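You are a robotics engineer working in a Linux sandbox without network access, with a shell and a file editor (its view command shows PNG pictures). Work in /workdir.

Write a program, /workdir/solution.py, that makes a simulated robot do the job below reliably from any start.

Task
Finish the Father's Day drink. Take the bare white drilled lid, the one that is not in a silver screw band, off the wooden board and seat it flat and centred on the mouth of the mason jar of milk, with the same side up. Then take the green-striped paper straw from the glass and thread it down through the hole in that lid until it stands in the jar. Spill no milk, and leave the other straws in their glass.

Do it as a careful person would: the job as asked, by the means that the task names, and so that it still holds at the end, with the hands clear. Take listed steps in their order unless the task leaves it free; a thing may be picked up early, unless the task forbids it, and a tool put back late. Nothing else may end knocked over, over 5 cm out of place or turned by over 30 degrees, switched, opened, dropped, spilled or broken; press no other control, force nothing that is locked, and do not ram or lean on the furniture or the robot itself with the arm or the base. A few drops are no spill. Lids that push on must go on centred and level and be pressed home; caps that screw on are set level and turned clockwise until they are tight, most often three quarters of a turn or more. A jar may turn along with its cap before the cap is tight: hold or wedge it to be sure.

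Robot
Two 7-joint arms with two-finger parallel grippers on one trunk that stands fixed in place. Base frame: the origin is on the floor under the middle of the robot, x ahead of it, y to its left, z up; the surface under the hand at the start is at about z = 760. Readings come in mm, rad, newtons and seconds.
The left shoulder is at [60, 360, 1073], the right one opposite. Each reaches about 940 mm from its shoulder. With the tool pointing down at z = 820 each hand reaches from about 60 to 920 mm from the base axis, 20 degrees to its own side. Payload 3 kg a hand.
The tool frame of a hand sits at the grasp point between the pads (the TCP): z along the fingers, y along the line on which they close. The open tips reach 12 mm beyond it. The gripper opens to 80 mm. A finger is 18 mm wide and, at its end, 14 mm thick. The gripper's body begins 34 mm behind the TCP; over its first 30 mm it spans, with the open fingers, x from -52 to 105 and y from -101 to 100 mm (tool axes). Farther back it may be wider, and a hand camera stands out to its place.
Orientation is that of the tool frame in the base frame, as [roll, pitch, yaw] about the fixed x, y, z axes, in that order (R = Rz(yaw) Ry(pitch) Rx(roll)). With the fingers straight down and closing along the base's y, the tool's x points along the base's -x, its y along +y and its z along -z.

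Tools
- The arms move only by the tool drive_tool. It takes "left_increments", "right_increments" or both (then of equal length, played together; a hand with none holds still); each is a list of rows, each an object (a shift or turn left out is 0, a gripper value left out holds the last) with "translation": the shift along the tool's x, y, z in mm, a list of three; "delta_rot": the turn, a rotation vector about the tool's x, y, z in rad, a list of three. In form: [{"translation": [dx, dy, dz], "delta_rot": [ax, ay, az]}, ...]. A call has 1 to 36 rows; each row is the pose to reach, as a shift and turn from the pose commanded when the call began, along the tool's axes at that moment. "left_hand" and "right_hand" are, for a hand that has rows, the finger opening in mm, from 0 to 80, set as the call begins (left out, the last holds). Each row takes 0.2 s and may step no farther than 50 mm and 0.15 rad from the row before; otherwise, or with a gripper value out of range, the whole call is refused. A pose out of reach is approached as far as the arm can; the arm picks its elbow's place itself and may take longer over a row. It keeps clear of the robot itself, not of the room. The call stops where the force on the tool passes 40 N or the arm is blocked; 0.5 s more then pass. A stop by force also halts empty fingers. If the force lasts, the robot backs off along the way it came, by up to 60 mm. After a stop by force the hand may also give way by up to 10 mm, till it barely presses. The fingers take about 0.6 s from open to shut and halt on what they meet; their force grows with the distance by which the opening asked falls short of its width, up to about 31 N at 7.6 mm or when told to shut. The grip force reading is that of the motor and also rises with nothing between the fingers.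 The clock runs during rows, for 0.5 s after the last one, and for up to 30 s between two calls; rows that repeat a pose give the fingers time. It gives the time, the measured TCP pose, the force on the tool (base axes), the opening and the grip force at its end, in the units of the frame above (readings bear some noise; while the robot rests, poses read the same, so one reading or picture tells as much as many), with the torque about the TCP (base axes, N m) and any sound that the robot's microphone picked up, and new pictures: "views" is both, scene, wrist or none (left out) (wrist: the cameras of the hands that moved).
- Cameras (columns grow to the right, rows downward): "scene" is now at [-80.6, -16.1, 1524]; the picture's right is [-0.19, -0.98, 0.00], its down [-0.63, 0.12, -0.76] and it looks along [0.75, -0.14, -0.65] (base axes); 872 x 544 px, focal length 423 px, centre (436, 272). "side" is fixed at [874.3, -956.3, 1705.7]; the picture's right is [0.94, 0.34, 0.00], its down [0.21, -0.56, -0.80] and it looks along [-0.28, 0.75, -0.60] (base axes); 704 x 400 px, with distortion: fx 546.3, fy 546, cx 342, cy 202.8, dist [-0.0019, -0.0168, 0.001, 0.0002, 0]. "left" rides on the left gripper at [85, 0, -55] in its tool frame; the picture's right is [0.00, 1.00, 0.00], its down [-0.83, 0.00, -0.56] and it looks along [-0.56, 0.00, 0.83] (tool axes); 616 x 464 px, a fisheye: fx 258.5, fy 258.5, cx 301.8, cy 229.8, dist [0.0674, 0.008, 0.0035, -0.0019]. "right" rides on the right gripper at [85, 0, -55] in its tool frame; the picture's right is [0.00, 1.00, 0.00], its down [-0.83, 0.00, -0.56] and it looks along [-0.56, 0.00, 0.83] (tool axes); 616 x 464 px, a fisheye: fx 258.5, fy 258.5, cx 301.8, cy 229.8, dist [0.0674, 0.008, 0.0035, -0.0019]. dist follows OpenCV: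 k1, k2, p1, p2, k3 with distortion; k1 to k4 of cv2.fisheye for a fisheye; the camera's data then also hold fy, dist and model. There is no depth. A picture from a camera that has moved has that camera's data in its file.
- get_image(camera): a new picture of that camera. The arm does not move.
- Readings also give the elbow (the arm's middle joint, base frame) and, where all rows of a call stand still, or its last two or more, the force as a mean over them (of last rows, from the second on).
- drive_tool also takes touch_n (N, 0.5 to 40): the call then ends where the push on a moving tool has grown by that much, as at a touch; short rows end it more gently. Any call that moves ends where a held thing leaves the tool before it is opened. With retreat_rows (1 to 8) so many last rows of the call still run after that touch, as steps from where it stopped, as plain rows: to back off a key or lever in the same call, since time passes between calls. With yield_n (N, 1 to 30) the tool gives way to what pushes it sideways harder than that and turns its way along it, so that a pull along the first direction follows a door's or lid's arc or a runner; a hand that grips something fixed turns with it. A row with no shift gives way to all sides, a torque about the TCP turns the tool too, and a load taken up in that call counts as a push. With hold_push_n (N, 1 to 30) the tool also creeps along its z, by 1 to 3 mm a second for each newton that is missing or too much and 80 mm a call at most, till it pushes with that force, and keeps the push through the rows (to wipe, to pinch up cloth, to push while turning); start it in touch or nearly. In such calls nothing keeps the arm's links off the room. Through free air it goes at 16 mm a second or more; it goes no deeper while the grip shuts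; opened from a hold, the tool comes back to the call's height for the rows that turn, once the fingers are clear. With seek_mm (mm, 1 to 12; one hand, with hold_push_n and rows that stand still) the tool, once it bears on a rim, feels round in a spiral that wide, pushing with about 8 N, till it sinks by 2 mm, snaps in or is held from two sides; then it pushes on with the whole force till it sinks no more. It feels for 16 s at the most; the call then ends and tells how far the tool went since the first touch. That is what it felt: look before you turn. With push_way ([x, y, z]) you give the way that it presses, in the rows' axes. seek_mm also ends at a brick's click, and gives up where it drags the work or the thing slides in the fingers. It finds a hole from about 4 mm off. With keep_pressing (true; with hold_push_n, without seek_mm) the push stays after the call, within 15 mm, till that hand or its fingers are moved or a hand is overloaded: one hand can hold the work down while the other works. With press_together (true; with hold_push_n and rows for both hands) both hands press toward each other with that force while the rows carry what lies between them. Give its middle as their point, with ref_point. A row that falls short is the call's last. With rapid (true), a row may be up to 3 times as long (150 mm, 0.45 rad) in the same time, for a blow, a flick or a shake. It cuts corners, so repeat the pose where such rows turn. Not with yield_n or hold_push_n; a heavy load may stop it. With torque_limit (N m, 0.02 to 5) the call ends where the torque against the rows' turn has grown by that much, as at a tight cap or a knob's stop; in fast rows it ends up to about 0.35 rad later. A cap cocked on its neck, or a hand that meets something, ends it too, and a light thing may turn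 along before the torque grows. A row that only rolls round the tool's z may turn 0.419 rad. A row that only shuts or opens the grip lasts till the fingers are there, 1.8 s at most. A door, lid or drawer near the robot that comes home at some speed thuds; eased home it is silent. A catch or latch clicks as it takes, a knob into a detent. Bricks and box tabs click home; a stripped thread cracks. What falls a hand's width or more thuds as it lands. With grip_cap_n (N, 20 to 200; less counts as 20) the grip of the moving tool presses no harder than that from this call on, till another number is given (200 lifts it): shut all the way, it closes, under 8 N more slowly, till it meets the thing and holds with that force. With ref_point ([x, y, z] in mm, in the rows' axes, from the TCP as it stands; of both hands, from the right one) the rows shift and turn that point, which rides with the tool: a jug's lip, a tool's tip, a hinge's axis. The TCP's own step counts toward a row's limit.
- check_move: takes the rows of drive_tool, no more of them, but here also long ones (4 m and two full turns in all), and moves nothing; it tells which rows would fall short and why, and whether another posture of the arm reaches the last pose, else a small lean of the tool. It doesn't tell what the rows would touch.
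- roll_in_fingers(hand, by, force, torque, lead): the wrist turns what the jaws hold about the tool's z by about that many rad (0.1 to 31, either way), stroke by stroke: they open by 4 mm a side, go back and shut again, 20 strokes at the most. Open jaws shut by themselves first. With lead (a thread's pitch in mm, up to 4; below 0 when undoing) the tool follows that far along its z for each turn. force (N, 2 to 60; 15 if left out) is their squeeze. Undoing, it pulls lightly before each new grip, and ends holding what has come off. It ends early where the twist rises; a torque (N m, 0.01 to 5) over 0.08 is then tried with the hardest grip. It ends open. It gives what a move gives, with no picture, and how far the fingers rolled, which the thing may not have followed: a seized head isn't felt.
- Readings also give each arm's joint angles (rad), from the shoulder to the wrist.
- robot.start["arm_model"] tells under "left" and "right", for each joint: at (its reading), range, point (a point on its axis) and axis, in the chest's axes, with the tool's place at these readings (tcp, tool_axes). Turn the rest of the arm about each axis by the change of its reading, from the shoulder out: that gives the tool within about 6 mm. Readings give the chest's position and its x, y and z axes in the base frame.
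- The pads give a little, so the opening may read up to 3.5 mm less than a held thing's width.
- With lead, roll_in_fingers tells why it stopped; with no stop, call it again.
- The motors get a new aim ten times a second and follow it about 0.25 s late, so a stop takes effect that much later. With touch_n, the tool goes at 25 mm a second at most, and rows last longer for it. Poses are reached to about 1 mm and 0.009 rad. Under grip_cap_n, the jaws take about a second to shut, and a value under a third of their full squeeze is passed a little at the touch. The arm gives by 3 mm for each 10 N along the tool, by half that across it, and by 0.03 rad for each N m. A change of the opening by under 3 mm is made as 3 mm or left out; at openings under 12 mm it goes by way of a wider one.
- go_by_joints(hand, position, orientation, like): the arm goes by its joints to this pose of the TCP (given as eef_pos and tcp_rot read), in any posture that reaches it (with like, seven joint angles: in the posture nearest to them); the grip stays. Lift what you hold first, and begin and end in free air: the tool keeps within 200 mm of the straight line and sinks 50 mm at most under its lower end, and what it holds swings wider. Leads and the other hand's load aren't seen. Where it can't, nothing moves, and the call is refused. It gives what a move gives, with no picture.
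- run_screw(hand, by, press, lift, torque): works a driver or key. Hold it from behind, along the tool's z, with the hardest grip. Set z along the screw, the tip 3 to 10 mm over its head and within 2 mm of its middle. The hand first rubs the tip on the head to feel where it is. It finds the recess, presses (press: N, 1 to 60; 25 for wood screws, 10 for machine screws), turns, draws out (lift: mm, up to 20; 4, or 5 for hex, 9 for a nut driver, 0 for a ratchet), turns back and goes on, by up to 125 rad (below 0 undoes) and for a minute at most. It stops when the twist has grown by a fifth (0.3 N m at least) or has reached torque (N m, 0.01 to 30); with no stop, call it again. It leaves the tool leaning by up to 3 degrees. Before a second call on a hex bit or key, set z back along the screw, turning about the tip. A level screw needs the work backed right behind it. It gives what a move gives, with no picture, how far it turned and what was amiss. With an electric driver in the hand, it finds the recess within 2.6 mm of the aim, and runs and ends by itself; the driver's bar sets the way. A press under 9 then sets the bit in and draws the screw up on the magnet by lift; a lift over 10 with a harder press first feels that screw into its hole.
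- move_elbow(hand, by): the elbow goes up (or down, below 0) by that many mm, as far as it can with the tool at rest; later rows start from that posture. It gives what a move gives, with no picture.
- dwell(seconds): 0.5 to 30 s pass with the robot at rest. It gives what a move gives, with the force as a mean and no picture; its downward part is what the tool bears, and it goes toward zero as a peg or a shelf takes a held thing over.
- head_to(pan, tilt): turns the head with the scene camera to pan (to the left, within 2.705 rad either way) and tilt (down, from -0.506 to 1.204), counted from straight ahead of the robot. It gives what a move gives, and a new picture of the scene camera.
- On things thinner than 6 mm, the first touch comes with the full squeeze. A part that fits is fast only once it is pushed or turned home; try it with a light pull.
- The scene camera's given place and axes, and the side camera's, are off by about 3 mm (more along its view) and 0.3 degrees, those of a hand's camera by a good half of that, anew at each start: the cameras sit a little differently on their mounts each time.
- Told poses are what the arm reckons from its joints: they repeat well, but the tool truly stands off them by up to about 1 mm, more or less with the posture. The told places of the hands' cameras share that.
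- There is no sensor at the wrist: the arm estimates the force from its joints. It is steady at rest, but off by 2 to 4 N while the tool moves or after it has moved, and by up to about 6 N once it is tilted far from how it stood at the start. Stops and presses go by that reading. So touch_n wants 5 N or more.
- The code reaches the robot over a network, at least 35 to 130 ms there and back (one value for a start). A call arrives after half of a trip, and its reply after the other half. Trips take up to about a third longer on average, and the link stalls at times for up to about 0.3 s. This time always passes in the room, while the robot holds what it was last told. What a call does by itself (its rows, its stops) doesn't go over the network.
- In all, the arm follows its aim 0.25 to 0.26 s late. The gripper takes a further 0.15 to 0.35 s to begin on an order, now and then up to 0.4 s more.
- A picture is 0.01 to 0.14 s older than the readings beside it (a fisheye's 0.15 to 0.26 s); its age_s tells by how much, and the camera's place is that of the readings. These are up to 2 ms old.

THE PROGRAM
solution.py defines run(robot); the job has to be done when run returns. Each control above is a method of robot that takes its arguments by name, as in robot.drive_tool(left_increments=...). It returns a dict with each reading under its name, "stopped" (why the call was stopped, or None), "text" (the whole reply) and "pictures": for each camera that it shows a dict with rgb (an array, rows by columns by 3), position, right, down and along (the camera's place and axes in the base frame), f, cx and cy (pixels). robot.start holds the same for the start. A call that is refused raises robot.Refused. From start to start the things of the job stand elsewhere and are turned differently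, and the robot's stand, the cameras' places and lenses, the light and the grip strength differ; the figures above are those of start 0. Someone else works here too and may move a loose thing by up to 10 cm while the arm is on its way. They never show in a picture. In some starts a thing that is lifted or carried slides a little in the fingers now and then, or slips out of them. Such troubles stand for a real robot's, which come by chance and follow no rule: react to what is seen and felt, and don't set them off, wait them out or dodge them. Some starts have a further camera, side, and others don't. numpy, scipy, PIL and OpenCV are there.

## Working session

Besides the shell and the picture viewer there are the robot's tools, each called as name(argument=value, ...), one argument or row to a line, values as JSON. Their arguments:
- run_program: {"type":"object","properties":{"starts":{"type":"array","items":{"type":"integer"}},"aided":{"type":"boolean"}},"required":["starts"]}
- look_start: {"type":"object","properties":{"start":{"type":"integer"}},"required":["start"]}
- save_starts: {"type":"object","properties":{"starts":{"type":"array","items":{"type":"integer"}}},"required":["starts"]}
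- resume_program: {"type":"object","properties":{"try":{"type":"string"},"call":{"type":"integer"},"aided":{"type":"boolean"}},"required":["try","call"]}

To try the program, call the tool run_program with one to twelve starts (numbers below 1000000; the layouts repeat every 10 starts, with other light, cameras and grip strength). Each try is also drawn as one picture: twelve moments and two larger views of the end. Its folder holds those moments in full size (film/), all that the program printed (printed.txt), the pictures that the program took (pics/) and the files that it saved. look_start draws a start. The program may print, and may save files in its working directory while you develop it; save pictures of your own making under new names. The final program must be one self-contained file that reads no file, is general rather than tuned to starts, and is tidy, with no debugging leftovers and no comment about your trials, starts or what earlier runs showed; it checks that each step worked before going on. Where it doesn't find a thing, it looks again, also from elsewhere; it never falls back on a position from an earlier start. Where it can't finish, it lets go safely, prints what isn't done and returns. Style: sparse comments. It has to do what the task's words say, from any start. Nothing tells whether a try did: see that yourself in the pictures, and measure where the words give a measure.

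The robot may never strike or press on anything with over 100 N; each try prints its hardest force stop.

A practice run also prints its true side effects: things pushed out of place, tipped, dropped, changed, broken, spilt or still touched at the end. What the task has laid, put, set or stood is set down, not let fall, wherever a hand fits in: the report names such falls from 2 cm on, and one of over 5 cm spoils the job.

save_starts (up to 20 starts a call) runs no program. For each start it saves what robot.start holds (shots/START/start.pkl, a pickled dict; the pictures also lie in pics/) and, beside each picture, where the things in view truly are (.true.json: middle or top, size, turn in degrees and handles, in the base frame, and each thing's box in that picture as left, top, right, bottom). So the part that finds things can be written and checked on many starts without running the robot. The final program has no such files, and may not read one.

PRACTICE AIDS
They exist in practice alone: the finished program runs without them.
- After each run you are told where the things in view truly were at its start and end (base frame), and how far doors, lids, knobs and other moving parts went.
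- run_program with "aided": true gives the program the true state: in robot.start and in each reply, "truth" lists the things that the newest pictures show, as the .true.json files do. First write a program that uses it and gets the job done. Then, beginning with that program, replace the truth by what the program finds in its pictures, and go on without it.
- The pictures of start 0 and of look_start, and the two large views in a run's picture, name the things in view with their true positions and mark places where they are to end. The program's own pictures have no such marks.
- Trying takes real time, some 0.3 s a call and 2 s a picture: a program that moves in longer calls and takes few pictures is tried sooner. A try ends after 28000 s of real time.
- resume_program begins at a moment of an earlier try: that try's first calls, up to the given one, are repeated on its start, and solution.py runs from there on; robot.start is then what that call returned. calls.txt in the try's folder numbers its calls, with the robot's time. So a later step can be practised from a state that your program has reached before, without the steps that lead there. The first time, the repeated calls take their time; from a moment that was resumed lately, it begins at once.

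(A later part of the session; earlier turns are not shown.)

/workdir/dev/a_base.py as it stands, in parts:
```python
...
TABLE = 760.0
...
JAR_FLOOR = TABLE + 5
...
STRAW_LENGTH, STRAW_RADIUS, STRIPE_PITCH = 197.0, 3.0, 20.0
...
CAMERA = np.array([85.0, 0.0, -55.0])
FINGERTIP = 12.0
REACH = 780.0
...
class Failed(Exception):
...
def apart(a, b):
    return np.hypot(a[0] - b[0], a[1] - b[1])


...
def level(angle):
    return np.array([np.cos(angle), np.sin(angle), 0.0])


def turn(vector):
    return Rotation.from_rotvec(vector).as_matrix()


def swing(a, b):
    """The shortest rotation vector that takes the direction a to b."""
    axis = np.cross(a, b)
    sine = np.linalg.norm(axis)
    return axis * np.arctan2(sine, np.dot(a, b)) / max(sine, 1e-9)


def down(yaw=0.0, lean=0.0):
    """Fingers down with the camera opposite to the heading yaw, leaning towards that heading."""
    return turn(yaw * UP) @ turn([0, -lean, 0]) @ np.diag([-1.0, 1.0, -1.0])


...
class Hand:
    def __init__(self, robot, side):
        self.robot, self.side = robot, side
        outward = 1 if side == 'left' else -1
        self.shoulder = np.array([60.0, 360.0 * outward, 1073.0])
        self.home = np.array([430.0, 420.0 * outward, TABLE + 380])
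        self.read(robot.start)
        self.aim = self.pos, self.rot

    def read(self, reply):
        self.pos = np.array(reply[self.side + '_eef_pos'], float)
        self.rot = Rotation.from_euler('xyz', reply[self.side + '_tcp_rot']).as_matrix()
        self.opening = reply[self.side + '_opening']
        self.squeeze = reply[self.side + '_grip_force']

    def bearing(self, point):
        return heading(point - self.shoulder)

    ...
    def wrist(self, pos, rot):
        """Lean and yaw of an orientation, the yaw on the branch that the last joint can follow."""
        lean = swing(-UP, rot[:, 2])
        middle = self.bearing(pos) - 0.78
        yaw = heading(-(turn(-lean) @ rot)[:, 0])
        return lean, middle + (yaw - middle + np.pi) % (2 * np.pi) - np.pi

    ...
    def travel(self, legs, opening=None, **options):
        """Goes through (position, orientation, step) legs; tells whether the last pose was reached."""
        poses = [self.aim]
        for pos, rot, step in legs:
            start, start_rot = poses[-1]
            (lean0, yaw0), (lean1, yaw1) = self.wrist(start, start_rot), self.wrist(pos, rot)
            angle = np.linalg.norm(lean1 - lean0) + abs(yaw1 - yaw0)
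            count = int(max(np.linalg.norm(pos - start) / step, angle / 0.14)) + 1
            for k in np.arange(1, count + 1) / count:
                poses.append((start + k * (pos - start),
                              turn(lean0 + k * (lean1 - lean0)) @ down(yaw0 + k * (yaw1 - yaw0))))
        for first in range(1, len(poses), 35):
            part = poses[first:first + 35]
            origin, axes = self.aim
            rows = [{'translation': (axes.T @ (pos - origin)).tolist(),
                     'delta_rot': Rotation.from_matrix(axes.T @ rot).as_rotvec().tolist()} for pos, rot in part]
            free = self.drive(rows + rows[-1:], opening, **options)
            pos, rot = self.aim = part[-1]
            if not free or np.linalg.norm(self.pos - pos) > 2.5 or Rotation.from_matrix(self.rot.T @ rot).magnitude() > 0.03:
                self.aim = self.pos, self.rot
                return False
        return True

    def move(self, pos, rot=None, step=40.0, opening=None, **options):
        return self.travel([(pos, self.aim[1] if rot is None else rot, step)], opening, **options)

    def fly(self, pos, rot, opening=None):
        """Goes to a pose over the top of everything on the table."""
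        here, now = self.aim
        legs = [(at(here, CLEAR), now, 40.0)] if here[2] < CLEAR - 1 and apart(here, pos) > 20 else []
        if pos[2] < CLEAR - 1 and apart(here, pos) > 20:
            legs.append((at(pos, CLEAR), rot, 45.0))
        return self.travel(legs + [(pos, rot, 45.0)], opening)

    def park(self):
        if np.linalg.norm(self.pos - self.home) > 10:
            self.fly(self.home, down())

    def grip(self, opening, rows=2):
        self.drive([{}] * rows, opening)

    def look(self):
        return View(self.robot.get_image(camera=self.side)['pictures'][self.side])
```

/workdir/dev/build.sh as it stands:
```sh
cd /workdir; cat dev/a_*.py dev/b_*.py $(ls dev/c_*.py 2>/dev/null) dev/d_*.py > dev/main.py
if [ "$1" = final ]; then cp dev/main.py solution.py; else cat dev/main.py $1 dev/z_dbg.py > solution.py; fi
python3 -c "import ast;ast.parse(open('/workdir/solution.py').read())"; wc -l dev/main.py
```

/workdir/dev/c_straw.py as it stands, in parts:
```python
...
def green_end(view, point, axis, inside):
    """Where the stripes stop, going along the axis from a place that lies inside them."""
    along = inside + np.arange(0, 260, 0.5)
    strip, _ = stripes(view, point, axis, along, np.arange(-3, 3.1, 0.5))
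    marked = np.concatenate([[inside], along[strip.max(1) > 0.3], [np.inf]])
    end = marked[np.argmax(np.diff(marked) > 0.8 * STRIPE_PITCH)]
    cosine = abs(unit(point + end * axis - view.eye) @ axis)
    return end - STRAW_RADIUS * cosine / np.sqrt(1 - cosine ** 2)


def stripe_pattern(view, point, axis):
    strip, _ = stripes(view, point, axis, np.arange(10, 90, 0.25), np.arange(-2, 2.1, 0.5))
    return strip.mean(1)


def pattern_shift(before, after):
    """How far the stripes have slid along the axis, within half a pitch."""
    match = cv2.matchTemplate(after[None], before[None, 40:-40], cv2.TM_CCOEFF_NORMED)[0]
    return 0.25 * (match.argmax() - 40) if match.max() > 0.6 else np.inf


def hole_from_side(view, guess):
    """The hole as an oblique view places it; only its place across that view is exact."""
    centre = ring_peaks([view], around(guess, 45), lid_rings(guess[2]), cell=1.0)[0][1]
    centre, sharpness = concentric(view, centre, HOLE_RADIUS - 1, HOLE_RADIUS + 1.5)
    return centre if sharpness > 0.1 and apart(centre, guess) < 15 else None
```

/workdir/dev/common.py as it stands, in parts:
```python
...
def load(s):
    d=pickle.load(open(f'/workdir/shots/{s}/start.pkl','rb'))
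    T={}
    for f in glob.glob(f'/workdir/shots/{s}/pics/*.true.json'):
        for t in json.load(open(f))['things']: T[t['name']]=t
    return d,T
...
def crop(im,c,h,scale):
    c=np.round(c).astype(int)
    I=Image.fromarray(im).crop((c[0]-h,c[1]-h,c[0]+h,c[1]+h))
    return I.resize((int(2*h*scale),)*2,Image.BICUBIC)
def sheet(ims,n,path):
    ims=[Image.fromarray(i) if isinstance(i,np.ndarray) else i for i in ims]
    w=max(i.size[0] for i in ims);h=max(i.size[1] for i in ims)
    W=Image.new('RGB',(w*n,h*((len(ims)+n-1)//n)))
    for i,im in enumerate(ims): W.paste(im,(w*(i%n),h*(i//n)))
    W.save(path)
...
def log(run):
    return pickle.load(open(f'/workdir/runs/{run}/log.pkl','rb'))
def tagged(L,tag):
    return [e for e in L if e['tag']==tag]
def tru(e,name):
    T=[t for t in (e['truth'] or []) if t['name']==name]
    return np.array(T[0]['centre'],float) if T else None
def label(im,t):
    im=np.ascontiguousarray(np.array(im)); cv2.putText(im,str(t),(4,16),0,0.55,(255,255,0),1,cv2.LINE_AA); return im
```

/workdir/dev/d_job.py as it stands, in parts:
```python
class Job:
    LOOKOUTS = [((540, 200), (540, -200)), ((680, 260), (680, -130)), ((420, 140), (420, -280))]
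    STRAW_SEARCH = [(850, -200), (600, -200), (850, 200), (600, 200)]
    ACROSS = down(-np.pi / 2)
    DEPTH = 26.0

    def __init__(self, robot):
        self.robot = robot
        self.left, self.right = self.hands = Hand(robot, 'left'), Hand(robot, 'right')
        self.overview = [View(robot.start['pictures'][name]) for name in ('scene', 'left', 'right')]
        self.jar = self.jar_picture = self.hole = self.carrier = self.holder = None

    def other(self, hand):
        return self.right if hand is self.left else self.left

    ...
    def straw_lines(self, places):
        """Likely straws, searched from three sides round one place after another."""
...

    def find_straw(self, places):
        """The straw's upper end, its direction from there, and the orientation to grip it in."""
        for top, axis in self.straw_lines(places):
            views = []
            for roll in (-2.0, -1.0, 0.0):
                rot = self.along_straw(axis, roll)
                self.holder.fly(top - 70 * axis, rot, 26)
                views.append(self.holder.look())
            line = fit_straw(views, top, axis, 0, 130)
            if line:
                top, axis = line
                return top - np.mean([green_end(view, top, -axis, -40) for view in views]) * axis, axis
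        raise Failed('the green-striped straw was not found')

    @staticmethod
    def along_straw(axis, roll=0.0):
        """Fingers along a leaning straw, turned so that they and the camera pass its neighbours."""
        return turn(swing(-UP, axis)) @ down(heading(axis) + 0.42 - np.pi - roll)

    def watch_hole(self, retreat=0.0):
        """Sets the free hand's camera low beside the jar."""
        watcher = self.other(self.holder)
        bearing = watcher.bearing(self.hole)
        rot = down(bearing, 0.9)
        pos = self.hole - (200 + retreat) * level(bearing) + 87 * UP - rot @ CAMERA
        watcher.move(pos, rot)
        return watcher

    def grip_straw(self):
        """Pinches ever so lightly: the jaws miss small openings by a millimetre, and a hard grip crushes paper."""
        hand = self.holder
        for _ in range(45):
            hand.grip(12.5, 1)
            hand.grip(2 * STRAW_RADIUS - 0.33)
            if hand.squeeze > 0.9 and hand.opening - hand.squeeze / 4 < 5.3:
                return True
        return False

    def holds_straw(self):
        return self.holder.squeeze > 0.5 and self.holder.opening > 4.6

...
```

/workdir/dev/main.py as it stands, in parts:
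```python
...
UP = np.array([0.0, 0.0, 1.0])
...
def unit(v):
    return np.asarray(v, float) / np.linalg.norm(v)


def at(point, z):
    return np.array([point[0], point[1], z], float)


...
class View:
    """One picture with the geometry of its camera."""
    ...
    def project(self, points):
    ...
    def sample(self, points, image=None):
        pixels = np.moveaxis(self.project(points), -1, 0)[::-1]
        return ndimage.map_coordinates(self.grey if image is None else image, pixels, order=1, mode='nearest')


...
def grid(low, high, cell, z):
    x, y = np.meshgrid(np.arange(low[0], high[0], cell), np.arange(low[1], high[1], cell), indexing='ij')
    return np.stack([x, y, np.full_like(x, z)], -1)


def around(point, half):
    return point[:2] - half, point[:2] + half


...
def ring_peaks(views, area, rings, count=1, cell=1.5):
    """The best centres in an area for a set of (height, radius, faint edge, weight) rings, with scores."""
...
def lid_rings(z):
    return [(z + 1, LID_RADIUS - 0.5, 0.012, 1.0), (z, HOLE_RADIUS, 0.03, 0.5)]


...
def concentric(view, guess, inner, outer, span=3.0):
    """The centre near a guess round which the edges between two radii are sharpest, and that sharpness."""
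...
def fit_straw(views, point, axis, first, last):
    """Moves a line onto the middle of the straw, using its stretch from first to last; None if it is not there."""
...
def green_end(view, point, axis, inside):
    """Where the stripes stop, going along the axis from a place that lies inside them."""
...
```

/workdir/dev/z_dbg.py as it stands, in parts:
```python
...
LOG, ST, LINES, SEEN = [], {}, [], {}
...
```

View /tmp/a.png

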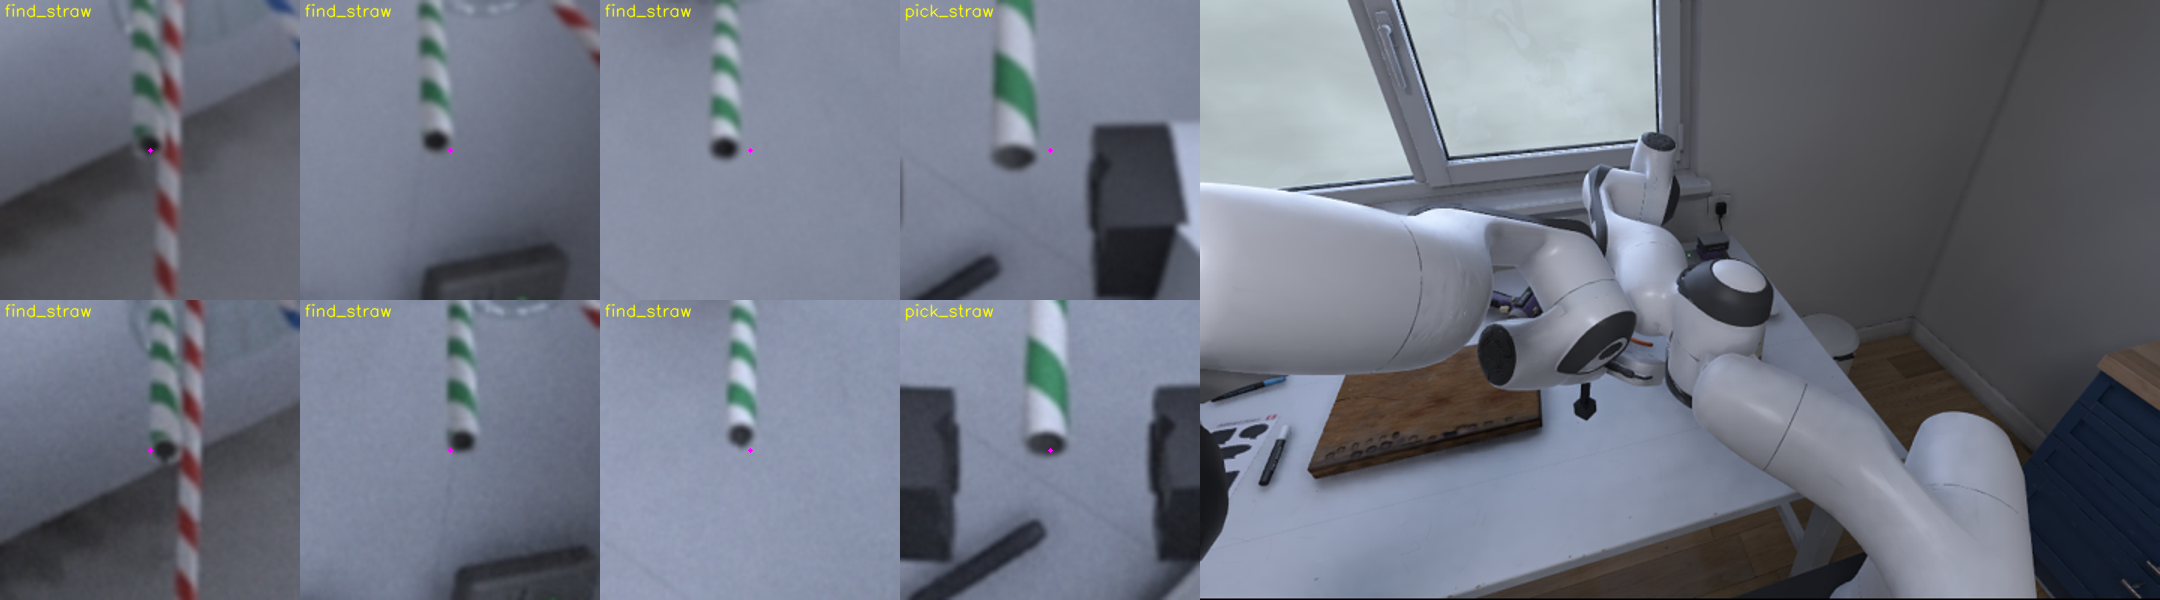

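```bash
cd /workdir; cat > /tmp/s.py <<'E'
import sys,time; sys.path.insert(0,'dev')
from common import *
from main import *
np.set_printoptions(precision=2,suppress=True,linewidth=200)
d,T=load(0); print(d['arm_model']['right']['range'])
ims=[]
for run in ('014_start20','017_start21','017_start25'):
  L=log(run); print(run)
  for h in (55,25,6):
    r,l=tagged(L,'r%d'%h)[0],tagged(L,'l%d'%h)[0]; V=[View(r['pic']),View(l['pic'])]
    g=at(tru(r,'drilled jar lid'),882)
    pos=np.array(r['st']['right_eef_pos']); R=Rotation.from_euler('xyz',r['st']['right_tcp_rot']).as_matrix()
    out=[]
    if run[:3]=='014':
        p,a=fit_straw(V,pos,R[:,2],15,200); out+=['tool',R.T@(p-pos),R.T@a*100,round(green_end(V[1],p,a,80),1)]
    for v in V:
        side=unit(np.cross(UP,g-v.eye)); c=ring_peaks([v],around(g,45),lid_rings(882),cell=1.0)[0]
        out.append('| pk %.2f %s'%(c[0],(c[1]-g)[:2]))
        for rr in ((3,5.5),(31,37)):
            q,s=concentric(v,c[1],*rr); out.append('%.2f (%.2f)'%(side@(q-g),s))
        if h==25: ims.append(np.clip(np.exp(v.sample(grid(*around(g,42),0.25,882)))-12,0,255).astype(np.uint8))
    print(h,*out)
sheet(ims,6,'/tmp/a.png')
E
python3 /tmp/s.py
```

```text
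[[-2.86234, 2.86234], [-1.72788, 1.72788], [-2.86234, 2.86234], [0.10472, 3.03687], [-2.86234, 2.86234], [-0.57596, 3.12414], [-3.64774, 2.07694]]
014_start20
55 tool [ 1.94 -1.06  0.  ] [-2.13 -0.38 99.98] 184.9 | pk 0.77 [4. 1.] -3.16 (0.26) -2.88 (0.34) | pk 1.06 [-3.  1.] -1.78 (0.84) -3.34 (0.45)
25 tool [ 1.7  -0.76  0.  ] [-2.11 -0.38 99.98] 184.0 | pk 0.90 [3. 1.] -1.02 (0.70) -2.86 (0.42) | pk 1.05 [-2.  0.] -1.49 (0.80) -3.35 (0.48)
6 tool [ 1.3  -1.15  0.  ] [-2.07 -0.24 99.98] 184.2 | pk 0.81 [4. 2.] -1.35 (0.84) -2.84 (0.42) | pk 1.08 [-2.  0.] -1.48 (0.85) -3.36 (0.49)
017_start21
55 | pk 0.78 [ 5. -2.] -3.43 (0.19) -6.12 (0.33) | pk 0.92 [-3.  0.] -2.42 (0.82) -4.74 (0.47)
25 | pk 0.80 [ 5. -2.] -5.62 (0.30) -6.14 (0.41) | pk 0.91 [-4.  1.] -2.93 (0.75) -5.36 (0.43)
6 | pk 0.84 [ 3. -3.] -4.74 (0.50) -6.13 (0.46) | pk 0.92 [-4.  1.] -2.55 (0.76) -5.33 (0.43)
017_start25
55 | pk 0.78 [3. 0.] -0.74 (0.31) -3.86 (0.28) | pk 0.97 [0. 1.] 0.17 (0.77) -2.44 (0.46)
25 | pk 0.82 [3. 0.] -4.21 (0.14) -3.56 (0.39) | pk 0.98 [0. 1.] 0.05 (0.74) -2.32 (0.44)
6 | pk 0.81 [ 3. -1.] -2.68 (0.20) -3.66 (0.43) | pk 1.01 [0. 1.] 0.08 (0.86) -2.35 (0.47)
```

View /tmp/a.png

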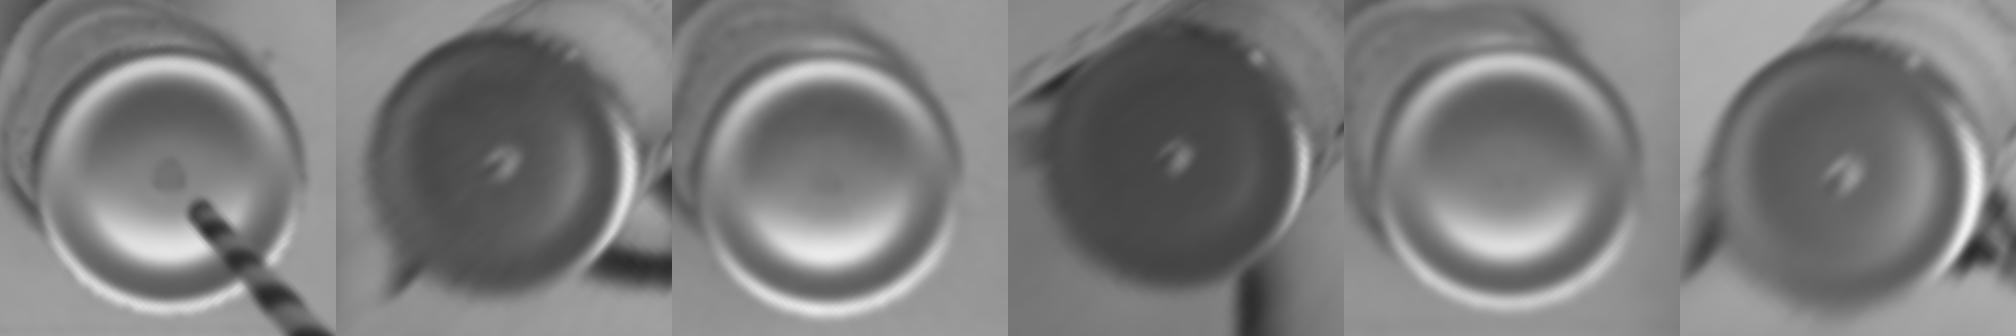

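```bash
cd /workdir; python3 - <<'E'
s=open('dev/a_base.py').read()
s=s.replace('''        outward = 1 if side == 'left' else -1
        self.shoulder = np.array([60.0, 360.0 * outward, 1073.0])
        self.home = np.array([430.0, 420.0 * outward, TABLE + 380])
''','''        self.outward = 1 if side == 'left' else -1
        self.shoulder = np.array([60.0, 360.0 * self.outward, 1073.0])
        self.home = np.array([430.0, 420.0 * self.outward, TABLE + 380])
''')
s=s.replace("middle = self.bearing(pos) - 0.78\n","middle = self.bearing(pos) - 0.78 * self.outward\n")
open('dev/a_base.py','w').write(s)
E
cat > dev/x1.py <<'E'

def run(robot):
    L, R = Hand(robot, 'left'), Hand(robot, 'right')
    hole = at(SEEN['drilled jar lid']['centre'], 882)
    L.park()
    for yaw in (1.57, 2.1, 2.6, 3.14, 3.5):
        R.fly(hole + 185 * UP, down(yaw), 20); R.look(); print(yaw, ST['right_joint angles'], ST['right_elbow'])
    R.move(hole + 185 * UP, down(3.14))
    for b, d, h in ((-1.0, 200, 87), (-1.3, 200, 87), (-1.57, 200, 87), (-1.57, 200, 120)):
        rot = down(b, 0.9); L.fly(hole - d * level(b) + h * UP - rot @ CAMERA, rot); L.look(); print(b, ST['left_joint angles'], ST['left_elbow'])
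E
bash dev/build.sh dev/x1.py; grep -n "" runs/031_start25/calls.txt | sed -n 24,30p | cut -c1-120;  grep -n "" runs/031_start21/calls.txt | sed -n 45,50p | cut -c1-120; python3 -c "
import sys; sys.path.insert(0,'dev')
from common import *
d,T=load(0); print(d['arm_model']['left']['range'][-1])"
```

```text
638 dev/main.py
24:24 50.3 s get_image
25:25 55.8 s drive_tool
26:26 55.9 s get_image
27:27 60.2 s drive_tool
28:28 63.0 s drive_tool
29:29 63.1 s get_image
30:30 64.8 s drive_tool
45:45 91.7 s get_image
46:46 97.1 s drive_tool
47:47 97.2 s get_image
48:48 100.8 s drive_tool
49:49 100.8 s get_image
50:50 102.6 s drive_tool
[-3.64774, 2.07694]
```

resume_program(
  try="031_start25",
  call=26,
  aided=true,
)

```text
start 25: the program ran to its end; ended at 82 s after 20 calls; force stops 0; side effects: none; picture: runs/032_start25/film.png
truly, at the start (base frame, mm): drilled jar lid middle [600.0, 170.0, 795.0], turned -90.0 degrees; mason jar middle [512.0, -81.0, 821.0], turned 7.0 degrees; paper straw middle [902.0, -226.0, 858.0], turned -156.0 degrees; bottle cap middle [560.0, -430.0, 977.0], turned -105.0 degrees; original almond milk bottle middle [560.0, -430.0, 871.0], turned -105.0 degrees; clippers handle middle [713.0, -200.0, 765.0], turned to 20.0 degrees (shut 0.0, open 20.0); centre punch middle [716.0, -348.0, 765.0], turned -15.0 degrees; wire clippers middle [749.0, -211.0, 765.0], turned 70.0 degrees; screw band middle [703.0, 83.0, 801.0], turned -15.0 degrees; pilot-holed jar lid middle [703.0, 83.0, 796.0], turned -15.0 degrees; pine backing board middle [641.0, 240.0, 776.0], turned -90.0 degrees; paper straw middle [903.0, -193.0, 859.0], turned 110.0 degrees; paper straw middle [937.0, -227.0, 859.0], turned -70.0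 degrees; paper straw middle [938.0, -194.0, 858.0], turned 24.0 degrees
truly, at the end (base frame, mm): drilled jar lid middle [513.0, -82.0, 882.0], turned -90.0 degrees; mason jar middle [512.0, -81.0, 821.0], turned 7.0 degrees; paper straw middle [902.0, -226.0, 858.0], turned -156.0 degrees; screw band middle [703.0, 83.0, 801.0], turned -15.0 degrees; pilot-holed jar lid middle [703.0, 83.0, 796.0], turned -15.0 degrees; pine backing board middle [641.0, 240.0, 776.0], turned -90.0 degrees; bottle cap middle [560.0, -430.0, 977.0], turned -105.0 degrees; clippers handle middle [713.0, -200.0, 765.0], turned to 20.0 degrees (shut 0.0, open 20.0); drill chuck middle [803.0, 94.0, 796.0], turned to -0.0 degrees (shut 0.0, open 360.0); wire clippers middle [749.0, -211.0, 765.0], turned 70.0 degrees; original almond milk bottle middle [560.0, -430.0, 871.0], turned -105.0 degrees; drill speed switch middle [865.0, 31.0, 794.0], slid to 0.0 (shut 0.0, open 9.0)
truly, parts that move: clippers handle turns from 0 (shut) to 20 (open) degrees: 20 at the start, 20 to 20 on the way, 20 at the end; drill chuck turns from 0 (shut) to 360 (open) degrees: -0 at the start, -0 to -0 on the way, -0 at the end; drill speed switch slides from 0 (shut) to 9 (open) mm: 0 at the start, 0 to 0 on the way, 0 at the end; drill direction switch slides from -4 (shut) to 4 (open) mm: 4 at the start, 4 to 4 on the way, 4 at the end; drill trigger slides from 0 (shut) to 7 (open) mm: -0 at the start, -0 to -0 on the way, -0 at the end
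1.57 [0.443, -0.042, 0.105, 2.131, 0.01, 1.054, -1.026] [117.8, -322.9, 1392.1]
2.1 [0.45, -0.042, 0.098, 2.129, 0.009, 1.056, -1.555] [117.8, -322.9, 1392.1]
2.6 [0.456, -0.042, 0.093, 2.129, 0.007, 1.058, -2.056] [119.1, -323.2, 1392.2]
3.14 [0.463, -0.042, 0.087, 2.129, 0.003, 1.058, -2.592] [119.1, -323.2, 1392.2]
3.5 [0.466, -0.042, 0.084, 2.129, 0.002, 1.056, -2.955] [117.7, -323.1, 1391.9]
-1.0 [0.777, -0.047, 0.028, 2.409, 2.178, 0.187, -2.311] [107.2, 311.1, 1392.0]
-1.3 [0.714, -0.033, -0.079, 2.431, 1.628, 0.504, -2.1] [119.1, 318.1, 1391.8]
-1.57 [0.634, 0.065, -0.14, 2.309, 1.346, 0.792, -2.105] [149.0, 309.0, 1383.0]
-1.57 [0.63, 0.002, -0.138, 2.306, 1.272, 0.805, -2.012] [133.0, 321.0, 1388.7]
t=82 pics=9 real=34
```

```bash
cd /workdir; cat > /tmp/s.py <<'E'
import sys,time; sys.path.insert(0,'dev')
from common import *
from main import *
ims=[]; raw=[]
for e in log('032_start25'):
    v=View(e['pic']); g=at(tru(e,'drilled jar lid'),882)
    side=unit(np.cross(UP,g-v.eye)); c=ring_peaks([v],around(g,45),lid_rings(882),cell=1.0)[0]
    q,s=concentric(v,c[1],3,5.5)
    ims.append(label(np.array(crop(e['pic']['rgb'],project(e['pic'],g),48,4)),'%.2f (%.2f)'%(side@(q-g),s)))
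sheet(ims,5,'/tmp/a.png')
E
python3 /tmp/s.py
```

```text
(no output)
```

View /tmp/a.png

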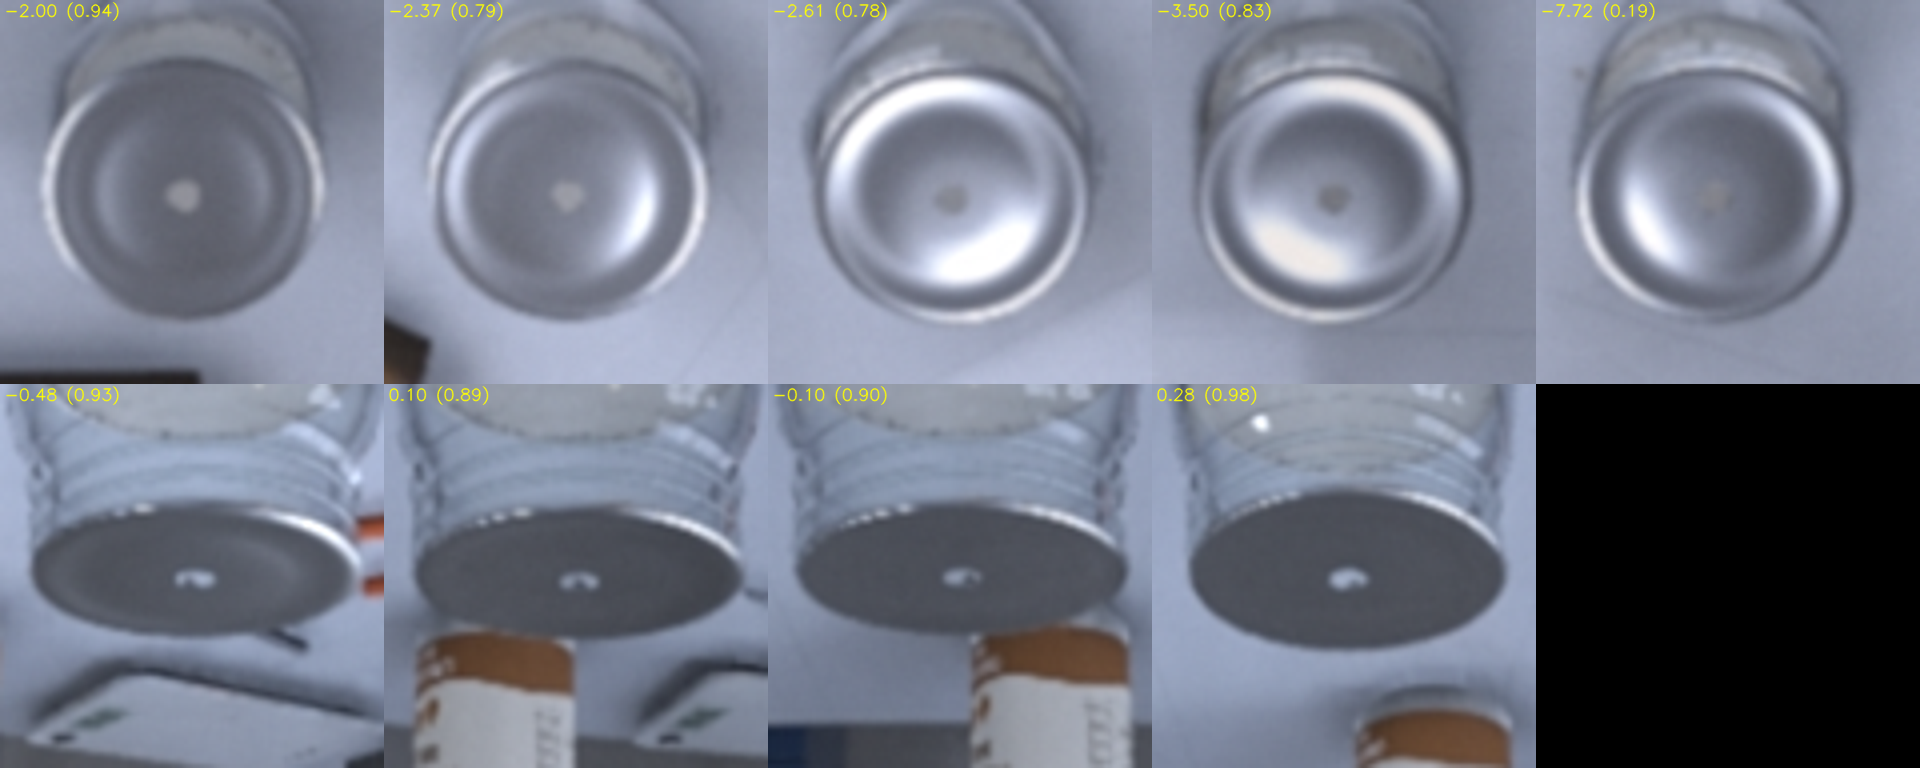

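```bash
cd /workdir; python3 - <<'E'
s=open('dev/c_straw.py').read()
s=s.replace('''    end = marked[np.argmax(np.diff(marked) > 0.8 * STRIPE_PITCH)]
    cosine = abs(unit(point + end * axis - view.eye) @ axis)
    return end - STRAW_RADIUS * cosine / np.sqrt(1 - cosine ** 2)
''','''    return marked[np.argmax(np.diff(marked) > STRIPE_PITCH)]
''')
s=s.replace('''    """Where the stripes stop, going along the axis from a place that lies inside them."""''','''    """Where the stripes stop along the axis; up to 8 mm short of the end if the last stripe faces away."""''')
s=s.replace("return centre if sharpness > 0.1 and","return centre if sharpness > 0.4 and")
open('dev/c_straw.py','w').write(s)

s=open('dev/a_base.py').read()
s=s.replace('''            pos, rot = self.aim = part[-1]
            if not free or np.linalg.norm(self.pos - pos) > 2.5 or Rotation.from_matrix(self.rot.T @ rot).magnitude() > 0.03:
                self.aim = self.pos, self.rot
                return False
''','''            pos, rot = part[-1]
            miss = max(np.linalg.norm(self.pos - pos), 100 * Rotation.from_matrix(self.rot.T @ rot).magnitude())
            self.aim = (pos, rot) if free and miss < 1.2 else (self.pos, self.rot)
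            if not free or miss > 6:
                return False
''')
open('dev/a_base.py','w').write(s)

s=open('dev/d_job.py').read()
a=s.index('    def find_straw('); b=s.index('def run(robot)')
s=s[:a]+'''    def find_straw(self, places):
        """The straw's upper end and its direction from there."""
        for top, axis in self.straw_lines(places):
            views = []
            for roll in (-2.0, -1.0, 0.0):
                self.holder.fly(top - 70 * axis, self.along_straw(axis, roll), 26)
                views.append(self.holder.look())
            line = fit_straw(views, top, axis, 0, 130)
            if line:
                top, axis = line
                return top - max(green_end(view, top, -axis, -40) for view in views) * axis, axis
        raise Failed('the green-striped straw was not found')

    def along_straw(self, axis, roll=0.0):
        return turn(swing(-UP, axis)) @ down(-self.holder.outward * (np.pi / 2 + roll))

    def watch_hole(self, retreat=0.0):
        """Sets the free hand's camera low beside the jar, looking across the other camera's line of sight."""
        watcher = self.other(self.holder)
        facing = -0.5 * watcher.outward
        rot = down(facing, 0.9)
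        pos = self.hole - 200 * level(facing) + 95 * UP - rot @ CAMERA
        watcher.move(pos + [0, retreat * watcher.outward, 0], rot)
        return watcher

    def grip_straw(self):
        """Pinches ever so lightly: the jaws miss small openings by a millimetre, and a hard grip crushes paper."""
        hand = self.holder
        for _ in range(45):
            hand.grip(12.5, 1)
            hand.grip(2 * STRAW_RADIUS - 0.33)
            if hand.squeeze > 0.9 and hand.opening - hand.squeeze / 4 < 5.3:
                return True
        return False

    def holds_straw(self):
        return self.holder.squeeze > 0.5 and self.holder.opening > 4.6

    def pick_straw(self, top, axis):
        hand, rot = self.holder, self.along_straw(axis)
        hand.move(top - 20 * axis, rot, step=25, opening=26)
        view = hand.look()
        line = fit_straw([view], top, axis, 0, 100)
        if not line or np.linalg.norm(line[0] - top) > 5 or not -14 < green_end(view, line[0], -line[1], -40) < 6:
            return False
        if hand.move(top + self.DEPTH * axis, step=8) and self.grip_straw():
            return True
        hand.move(top - 30 * axis, step=10, opening=26)
        return False

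    def sight_straw(self, watcher):
        """The held straw's tip and direction and the hole, as the two hand cameras agree on them."""
        hand = self.holder
        views = [hand.look(), watcher.look()]
        line = fit_straw(views, hand.pos, hand.rot[:, 2], 15, 215)
        holes = [hole_from_side(view, self.hole) for view in views]
        if line is None or any(hole is None for hole in holes):
            return None
        point, axis = line
        sides = [unit(np.cross(UP, hole - view.eye)) for view, hole in zip(views, holes)]
        hole = np.linalg.solve([*sides, UP], [sides[0] @ holes[0], sides[1] @ holes[1], self.hole[2]])
        return point + (green_end(views[1], point, axis, 80) + 3) * axis, axis, hole, views[0]

    def aim_straw(self, tip, axis, target):
        """Stands the held straw upright with its tip at the target."""
        hand = self.holder
        lever = hand.rot.T @ (tip - hand.pos)
        rot = turn(swing(axis, -UP)) @ hand.rot
        hand.move(target - rot @ lever, rot, step=15)
        for _ in range(6):
            miss = at(target - hand.pos - hand.rot @ lever, 0)
            if np.linalg.norm(miss) < 0.3 or not self.holds_straw():
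                break
            hand.move(hand.aim[0] + 0.8 * miss)

    def probe_hole(self, axis, view):
        """Lowers the tip through the lid; a straw that misses it slides up in the fingers, and then meets the palm."""
        hand = self.holder
        before = stripe_pattern(view, hand.pos, hand.rot[:, 2])
        for height, step in ((STRAW_LENGTH - PALM + 4, 4), (STRAW_LENGTH - PALM - 2, 1)):
            free = hand.move(hand.aim[0] + (hand.aim[0][2] - self.hole[2] - height) * axis, step=step, touch_n=6)
            slide = pattern_shift(before, stripe_pattern(hand.look(), hand.pos, hand.rot[:, 2]))
            if not free or abs(slide) > 1:
                hand.move(hand.aim[0] - 16 * axis, step=8)
                return False
        return True

    def feed_straw(self, watcher):
        """Brings the tip into the hole; gives the way that is left to go down, or None."""
        hand = self.holder
        here, rot = hand.aim
        over = self.hole + (STRAW_LENGTH - self.DEPTH + 45) * UP
        upright = self.along_straw(-UP)
        out = here - 135 * rot[:, 2]
        hand.travel([(out, rot, 25), (at(out, over[2]), rot, 30), (over, upright, 40), (over - 18 * UP, upright, 18)])
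        for _ in range(12):
            if not self.holds_straw():
                return None
            sight = self.sight_straw(watcher)
            if sight is None:
                return None
            tip, axis, hole, view = sight
            gap, length = tip[2] - hole[2], max(hand.pos[2] - tip[2], STRAW_LENGTH - PALM + 2)
            if gap < 5:
                hand.move(hand.aim[0] + (12 - gap) * UP)
            elif gap > 16 or apart(tip - gap * axis / axis[2], hole) > 0.45:
                self.aim_straw(tip, axis, hole + 12 * UP)
            elif self.probe_hole(axis, view):
                return axis * (hand.pos[2] - length - JAR_FLOOR)
        return None

    def thread_straw(self):
        places = [np.array([x, y, TABLE]) for x, y in self.STRAW_SEARCH]
        top, axis = self.find_straw(places)
        watcher = self.other(self.holder)
        self.watch_hole(130)
        self.watch_hole()
        if not self.pick_straw(top, axis):
            raise Failed('pick')
        way = self.feed_straw(watcher)
        self.watch_hole(180)
        if way is None:
            raise Failed('feed')
        hand = self.holder
        hand.move(hand.aim[0] + way, step=5, touch_n=8)
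        hand.grip(30)
        hand.move(hand.aim[0] + 60 * UP, step=15)


'''+s[b:]
s=s.replace("DEPTH = 26.0","DEPTH = 25.0")
open('dev/d_job.py','w').write(s)
s=open('dev/a_base.py').read()
s=s.replace("FINGERTIP = 12.0","FINGERTIP, PALM = 12.0, 34.0")
open('dev/a_base.py','w').write(s)
E
bash dev/build.sh
```

```text
637 dev/main.py
```

run_program(
  starts=[25,21,28],
  aided=true,
)

```text
start 25: the program ran to its end; ended at 154 s after 97 calls; force stops 0; side effects: none; picture: runs/033_start25/film.png
truly, at the start (base frame, mm): drilled jar lid middle [600.0, 170.0, 795.0], turned -90.0 degrees; mason jar middle [512.0, -81.0, 821.0], turned 7.0 degrees; paper straw middle [902.0, -226.0, 858.0], turned -156.0 degrees; bottle cap middle [560.0, -430.0, 977.0], turned -105.0 degrees; original almond milk bottle middle [560.0, -430.0, 871.0], turned -105.0 degrees; clippers handle middle [713.0, -200.0, 765.0], turned to 20.0 degrees (shut 0.0, open 20.0); centre punch middle [716.0, -348.0, 765.0], turned -15.0 degrees; wire clippers middle [749.0, -211.0, 765.0], turned 70.0 degrees; screw band middle [703.0, 83.0, 801.0], turned -15.0 degrees; pilot-holed jar lid middle [703.0, 83.0, 796.0], turned -15.0 degrees; pine backing board middle [641.0, 240.0, 776.0], turned -90.0 degrees; paper straw middle [903.0, -193.0, 859.0], turned 110.0 degrees; paper straw middle [937.0, -227.0, 859.0], turned -70.0 degrees; paper straw middle [938.0, -194.0, 858.0], turned 24.0 degrees
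truly, at the end (base frame, mm): drilled jar lid middle [513.0, -81.0, 882.0], turned -90.0 degrees; mason jar middle [512.0, -81.0, 821.0], turned 7.0 degrees; paper straw middle [513.0, -81.0, 863.0], turned -158.0 degrees; bottle cap middle [560.0, -430.0, 977.0], turned -105.0 degrees; original almond milk bottle middle [560.0, -430.0, 871.0], turned -105.0 degrees; chalk marker middle [582.0, 531.0, 768.0], turned -86.0 degrees; tall chalkboard sticker middle [541.0, 610.0, 761.0], turned -94.0 degrees; marker cap middle [632.0, 535.0, 768.0], turned -86.0 degrees
truly, parts that move: clippers handle turns from 0 (shut) to 20 (open) degrees: 20 at the start, 20 to 20 on the way, 20 at the end; drill chuck turns from 0 (shut) to 360 (open) degrees: -0 at the start, -0 to -0 on the way, -0 at the end; drill speed switch slides from 0 (shut) to 9 (open) mm: 0 at the start, 0 to 0 on the way, 0 at the end; drill direction switch slides from -4 (shut) to 4 (open) mm: 4 at the start, 4 to 4 on the way, 4 at the end; drill trigger slides from 0 (shut) to 7 (open) mm: -0 at the start, -0 to -0 on the way, -0 at the end; kitchen scale tare button slides from 0 (shut) to 2 (open) mm: -0 at the start, -0 to -0 on the way, -0 at the end
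t=154 pics=27 real=252

start 21: the program ran to its end; ended at 142 s after 79 calls; force stops 0; side effects: straw is still touched; picture: runs/033_start21/film.png
truly, at the start (base frame, mm): drilled jar lid middle [650.0, 220.0, 795.0], turned -90.0 degrees; mason jar middle [604.0, -231.0, 821.0], turned -24.0 degrees; paper straw middle [952.0, -176.0, 858.0], turned -156.0 degrees; bottle cap middle [610.0, -380.0, 977.0], turned -105.0 degrees; screw band middle [753.0, 133.0, 801.0], turned -15.0 degrees; pilot-holed jar lid middle [753.0, 133.0, 796.0], turned -15.0 degrees; pine backing board middle [691.0, 290.0, 776.0], turned -90.0 degrees; original almond milk bottle middle [610.0, -380.0, 871.0], turned -105.0 degrees; drill chuck middle [853.0, 144.0, 796.0], turned to -0.0 degrees (shut 0.0, open 360.0); drill speed switch middle [915.0, 81.0, 794.0], slid to 0.0 (shut 0.0, open 9.0)
truly, at the end (base frame, mm): drilled jar lid middle [605.0, -231.0, 882.0], turned -90.0 degrees; mason jar middle [604.0, -231.0, 821.0], turned -24.0 degrees; paper straw middle [433.0, -420.0, 1057.0], turned 112.0 degrees; bottle cap middle [610.0, -380.0, 977.0], turned -105.0 degrees; original almond milk bottle middle [610.0, -380.0, 871.0], turned -105.0 degrees; chalk marker middle [632.0, 581.0, 768.0], turned -86.0 degrees
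truly, parts that move: drill chuck turns from 0 (shut) to 360 (open) degrees: -0 at the start, -0 to -0 on the way, -0 at the end; drill speed switch slides from 0 (shut) to 9 (open) mm: 0 at the start, 0 to 0 on the way, 0 at the end; clippers handle turns from 0 (shut) to 20 (open) degrees: 20 at the start, 20 to 20 on the way, 20 at the end; kitchen scale tare button slides from 0 (shut) to 2 (open) mm: -0 at the start, -0 to -0 on the way, -0 at the end; drill trigger slides from 0 (shut) to 7 (open) mm: -0 at the start, -0 to -0 on the way, -0 at the end; drill direction switch slides from -4 (shut) to 4 (open) mm: 4 at the start, 4 to 4 on the way, 4 at the end
Not done: feed
t=142 pics=29 real=236

start 28: the program ran to its end; ended at 152 s after 106 calls; force stops 0; side effects: straw is still touched; picture: runs/033_start28/film.png
truly, at the start (base frame, mm): drilled jar lid middle [550.0, 220.0, 795.0], turned -90.0 degrees; mason jar middle [456.0, -59.0, 821.0], turned -114.0 degrees; paper straw middle [852.0, -176.0, 858.0], turned -156.0 degrees; bottle cap middle [510.0, -380.0, 977.0], turned -105.0 degrees; original almond milk bottle middle [510.0, -380.0, 871.0], turned -105.0 degrees; screw band middle [653.0, 133.0, 801.0], turned -15.0 degrees; pilot-holed jar lid middle [653.0, 133.0, 796.0], turned -15.0 degrees; pine backing board middle [591.0, 290.0, 776.0], turned -90.0 degrees; paper straw middle [853.0, -144.0, 859.0], turned 110.0 degrees; centre punch middle [666.0, -298.0, 765.0], turned -15.0 degrees
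truly, at the end (base frame, mm): drilled jar lid middle [455.0, -59.0, 882.0], turned -83.0 degrees; mason jar middle [456.0, -59.0, 821.0], turned -114.0 degrees; paper straw middle [434.0, -420.0, 1055.0], turned 113.0 degrees; bottle cap middle [510.0, -380.0, 977.0], turned -105.0 degrees; original almond milk bottle middle [510.0, -380.0, 871.0], turned -105.0 degrees; wood shaving middle [532.0, 188.0, 794.0], turned -170.0 degrees; pine backing board middle [591.0, 290.0, 776.0], turned -90.0 degrees; screw band middle [653.0, 133.0, 801.0], turned -15.0 degrees; pilot-holed jar lid middle [653.0, 133.0, 796.0], turned -15.0 degrees; kitchen scale tare button middle [664.0, -520.0, 779.0], slid to -0.0 (shut 0.0, open 2.0)
truly, parts that move: kitchen scale tare button slides from 0 (shut) to 2 (open) mm: -0 at the start, -0 to -0 on the way, -0 at the end; clippers handle turns from 0 (shut) to 20 (open) degrees: 20 at the start, 20 to 20 on the way, 20 at the end; drill chuck turns from 0 (shut) to 360 (open) degrees: -0 at the start, -0 to -0 on the way, -0 at the end; drill speed switch slides from 0 (shut) to 9 (open) mm: 0 at the start, 0 to 0 on the way, 0 at the end; drill direction switch slides from -4 (shut) to 4 (open) mm: 4 at the start, 4 to 4 on the way, 4 at the end; drill trigger slides from 0 (shut) to 7 (open) mm: -0 at the start, -0 to -0 on the way, -0 at the end
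Not done: feed
t=152 pics=27 real=234
```

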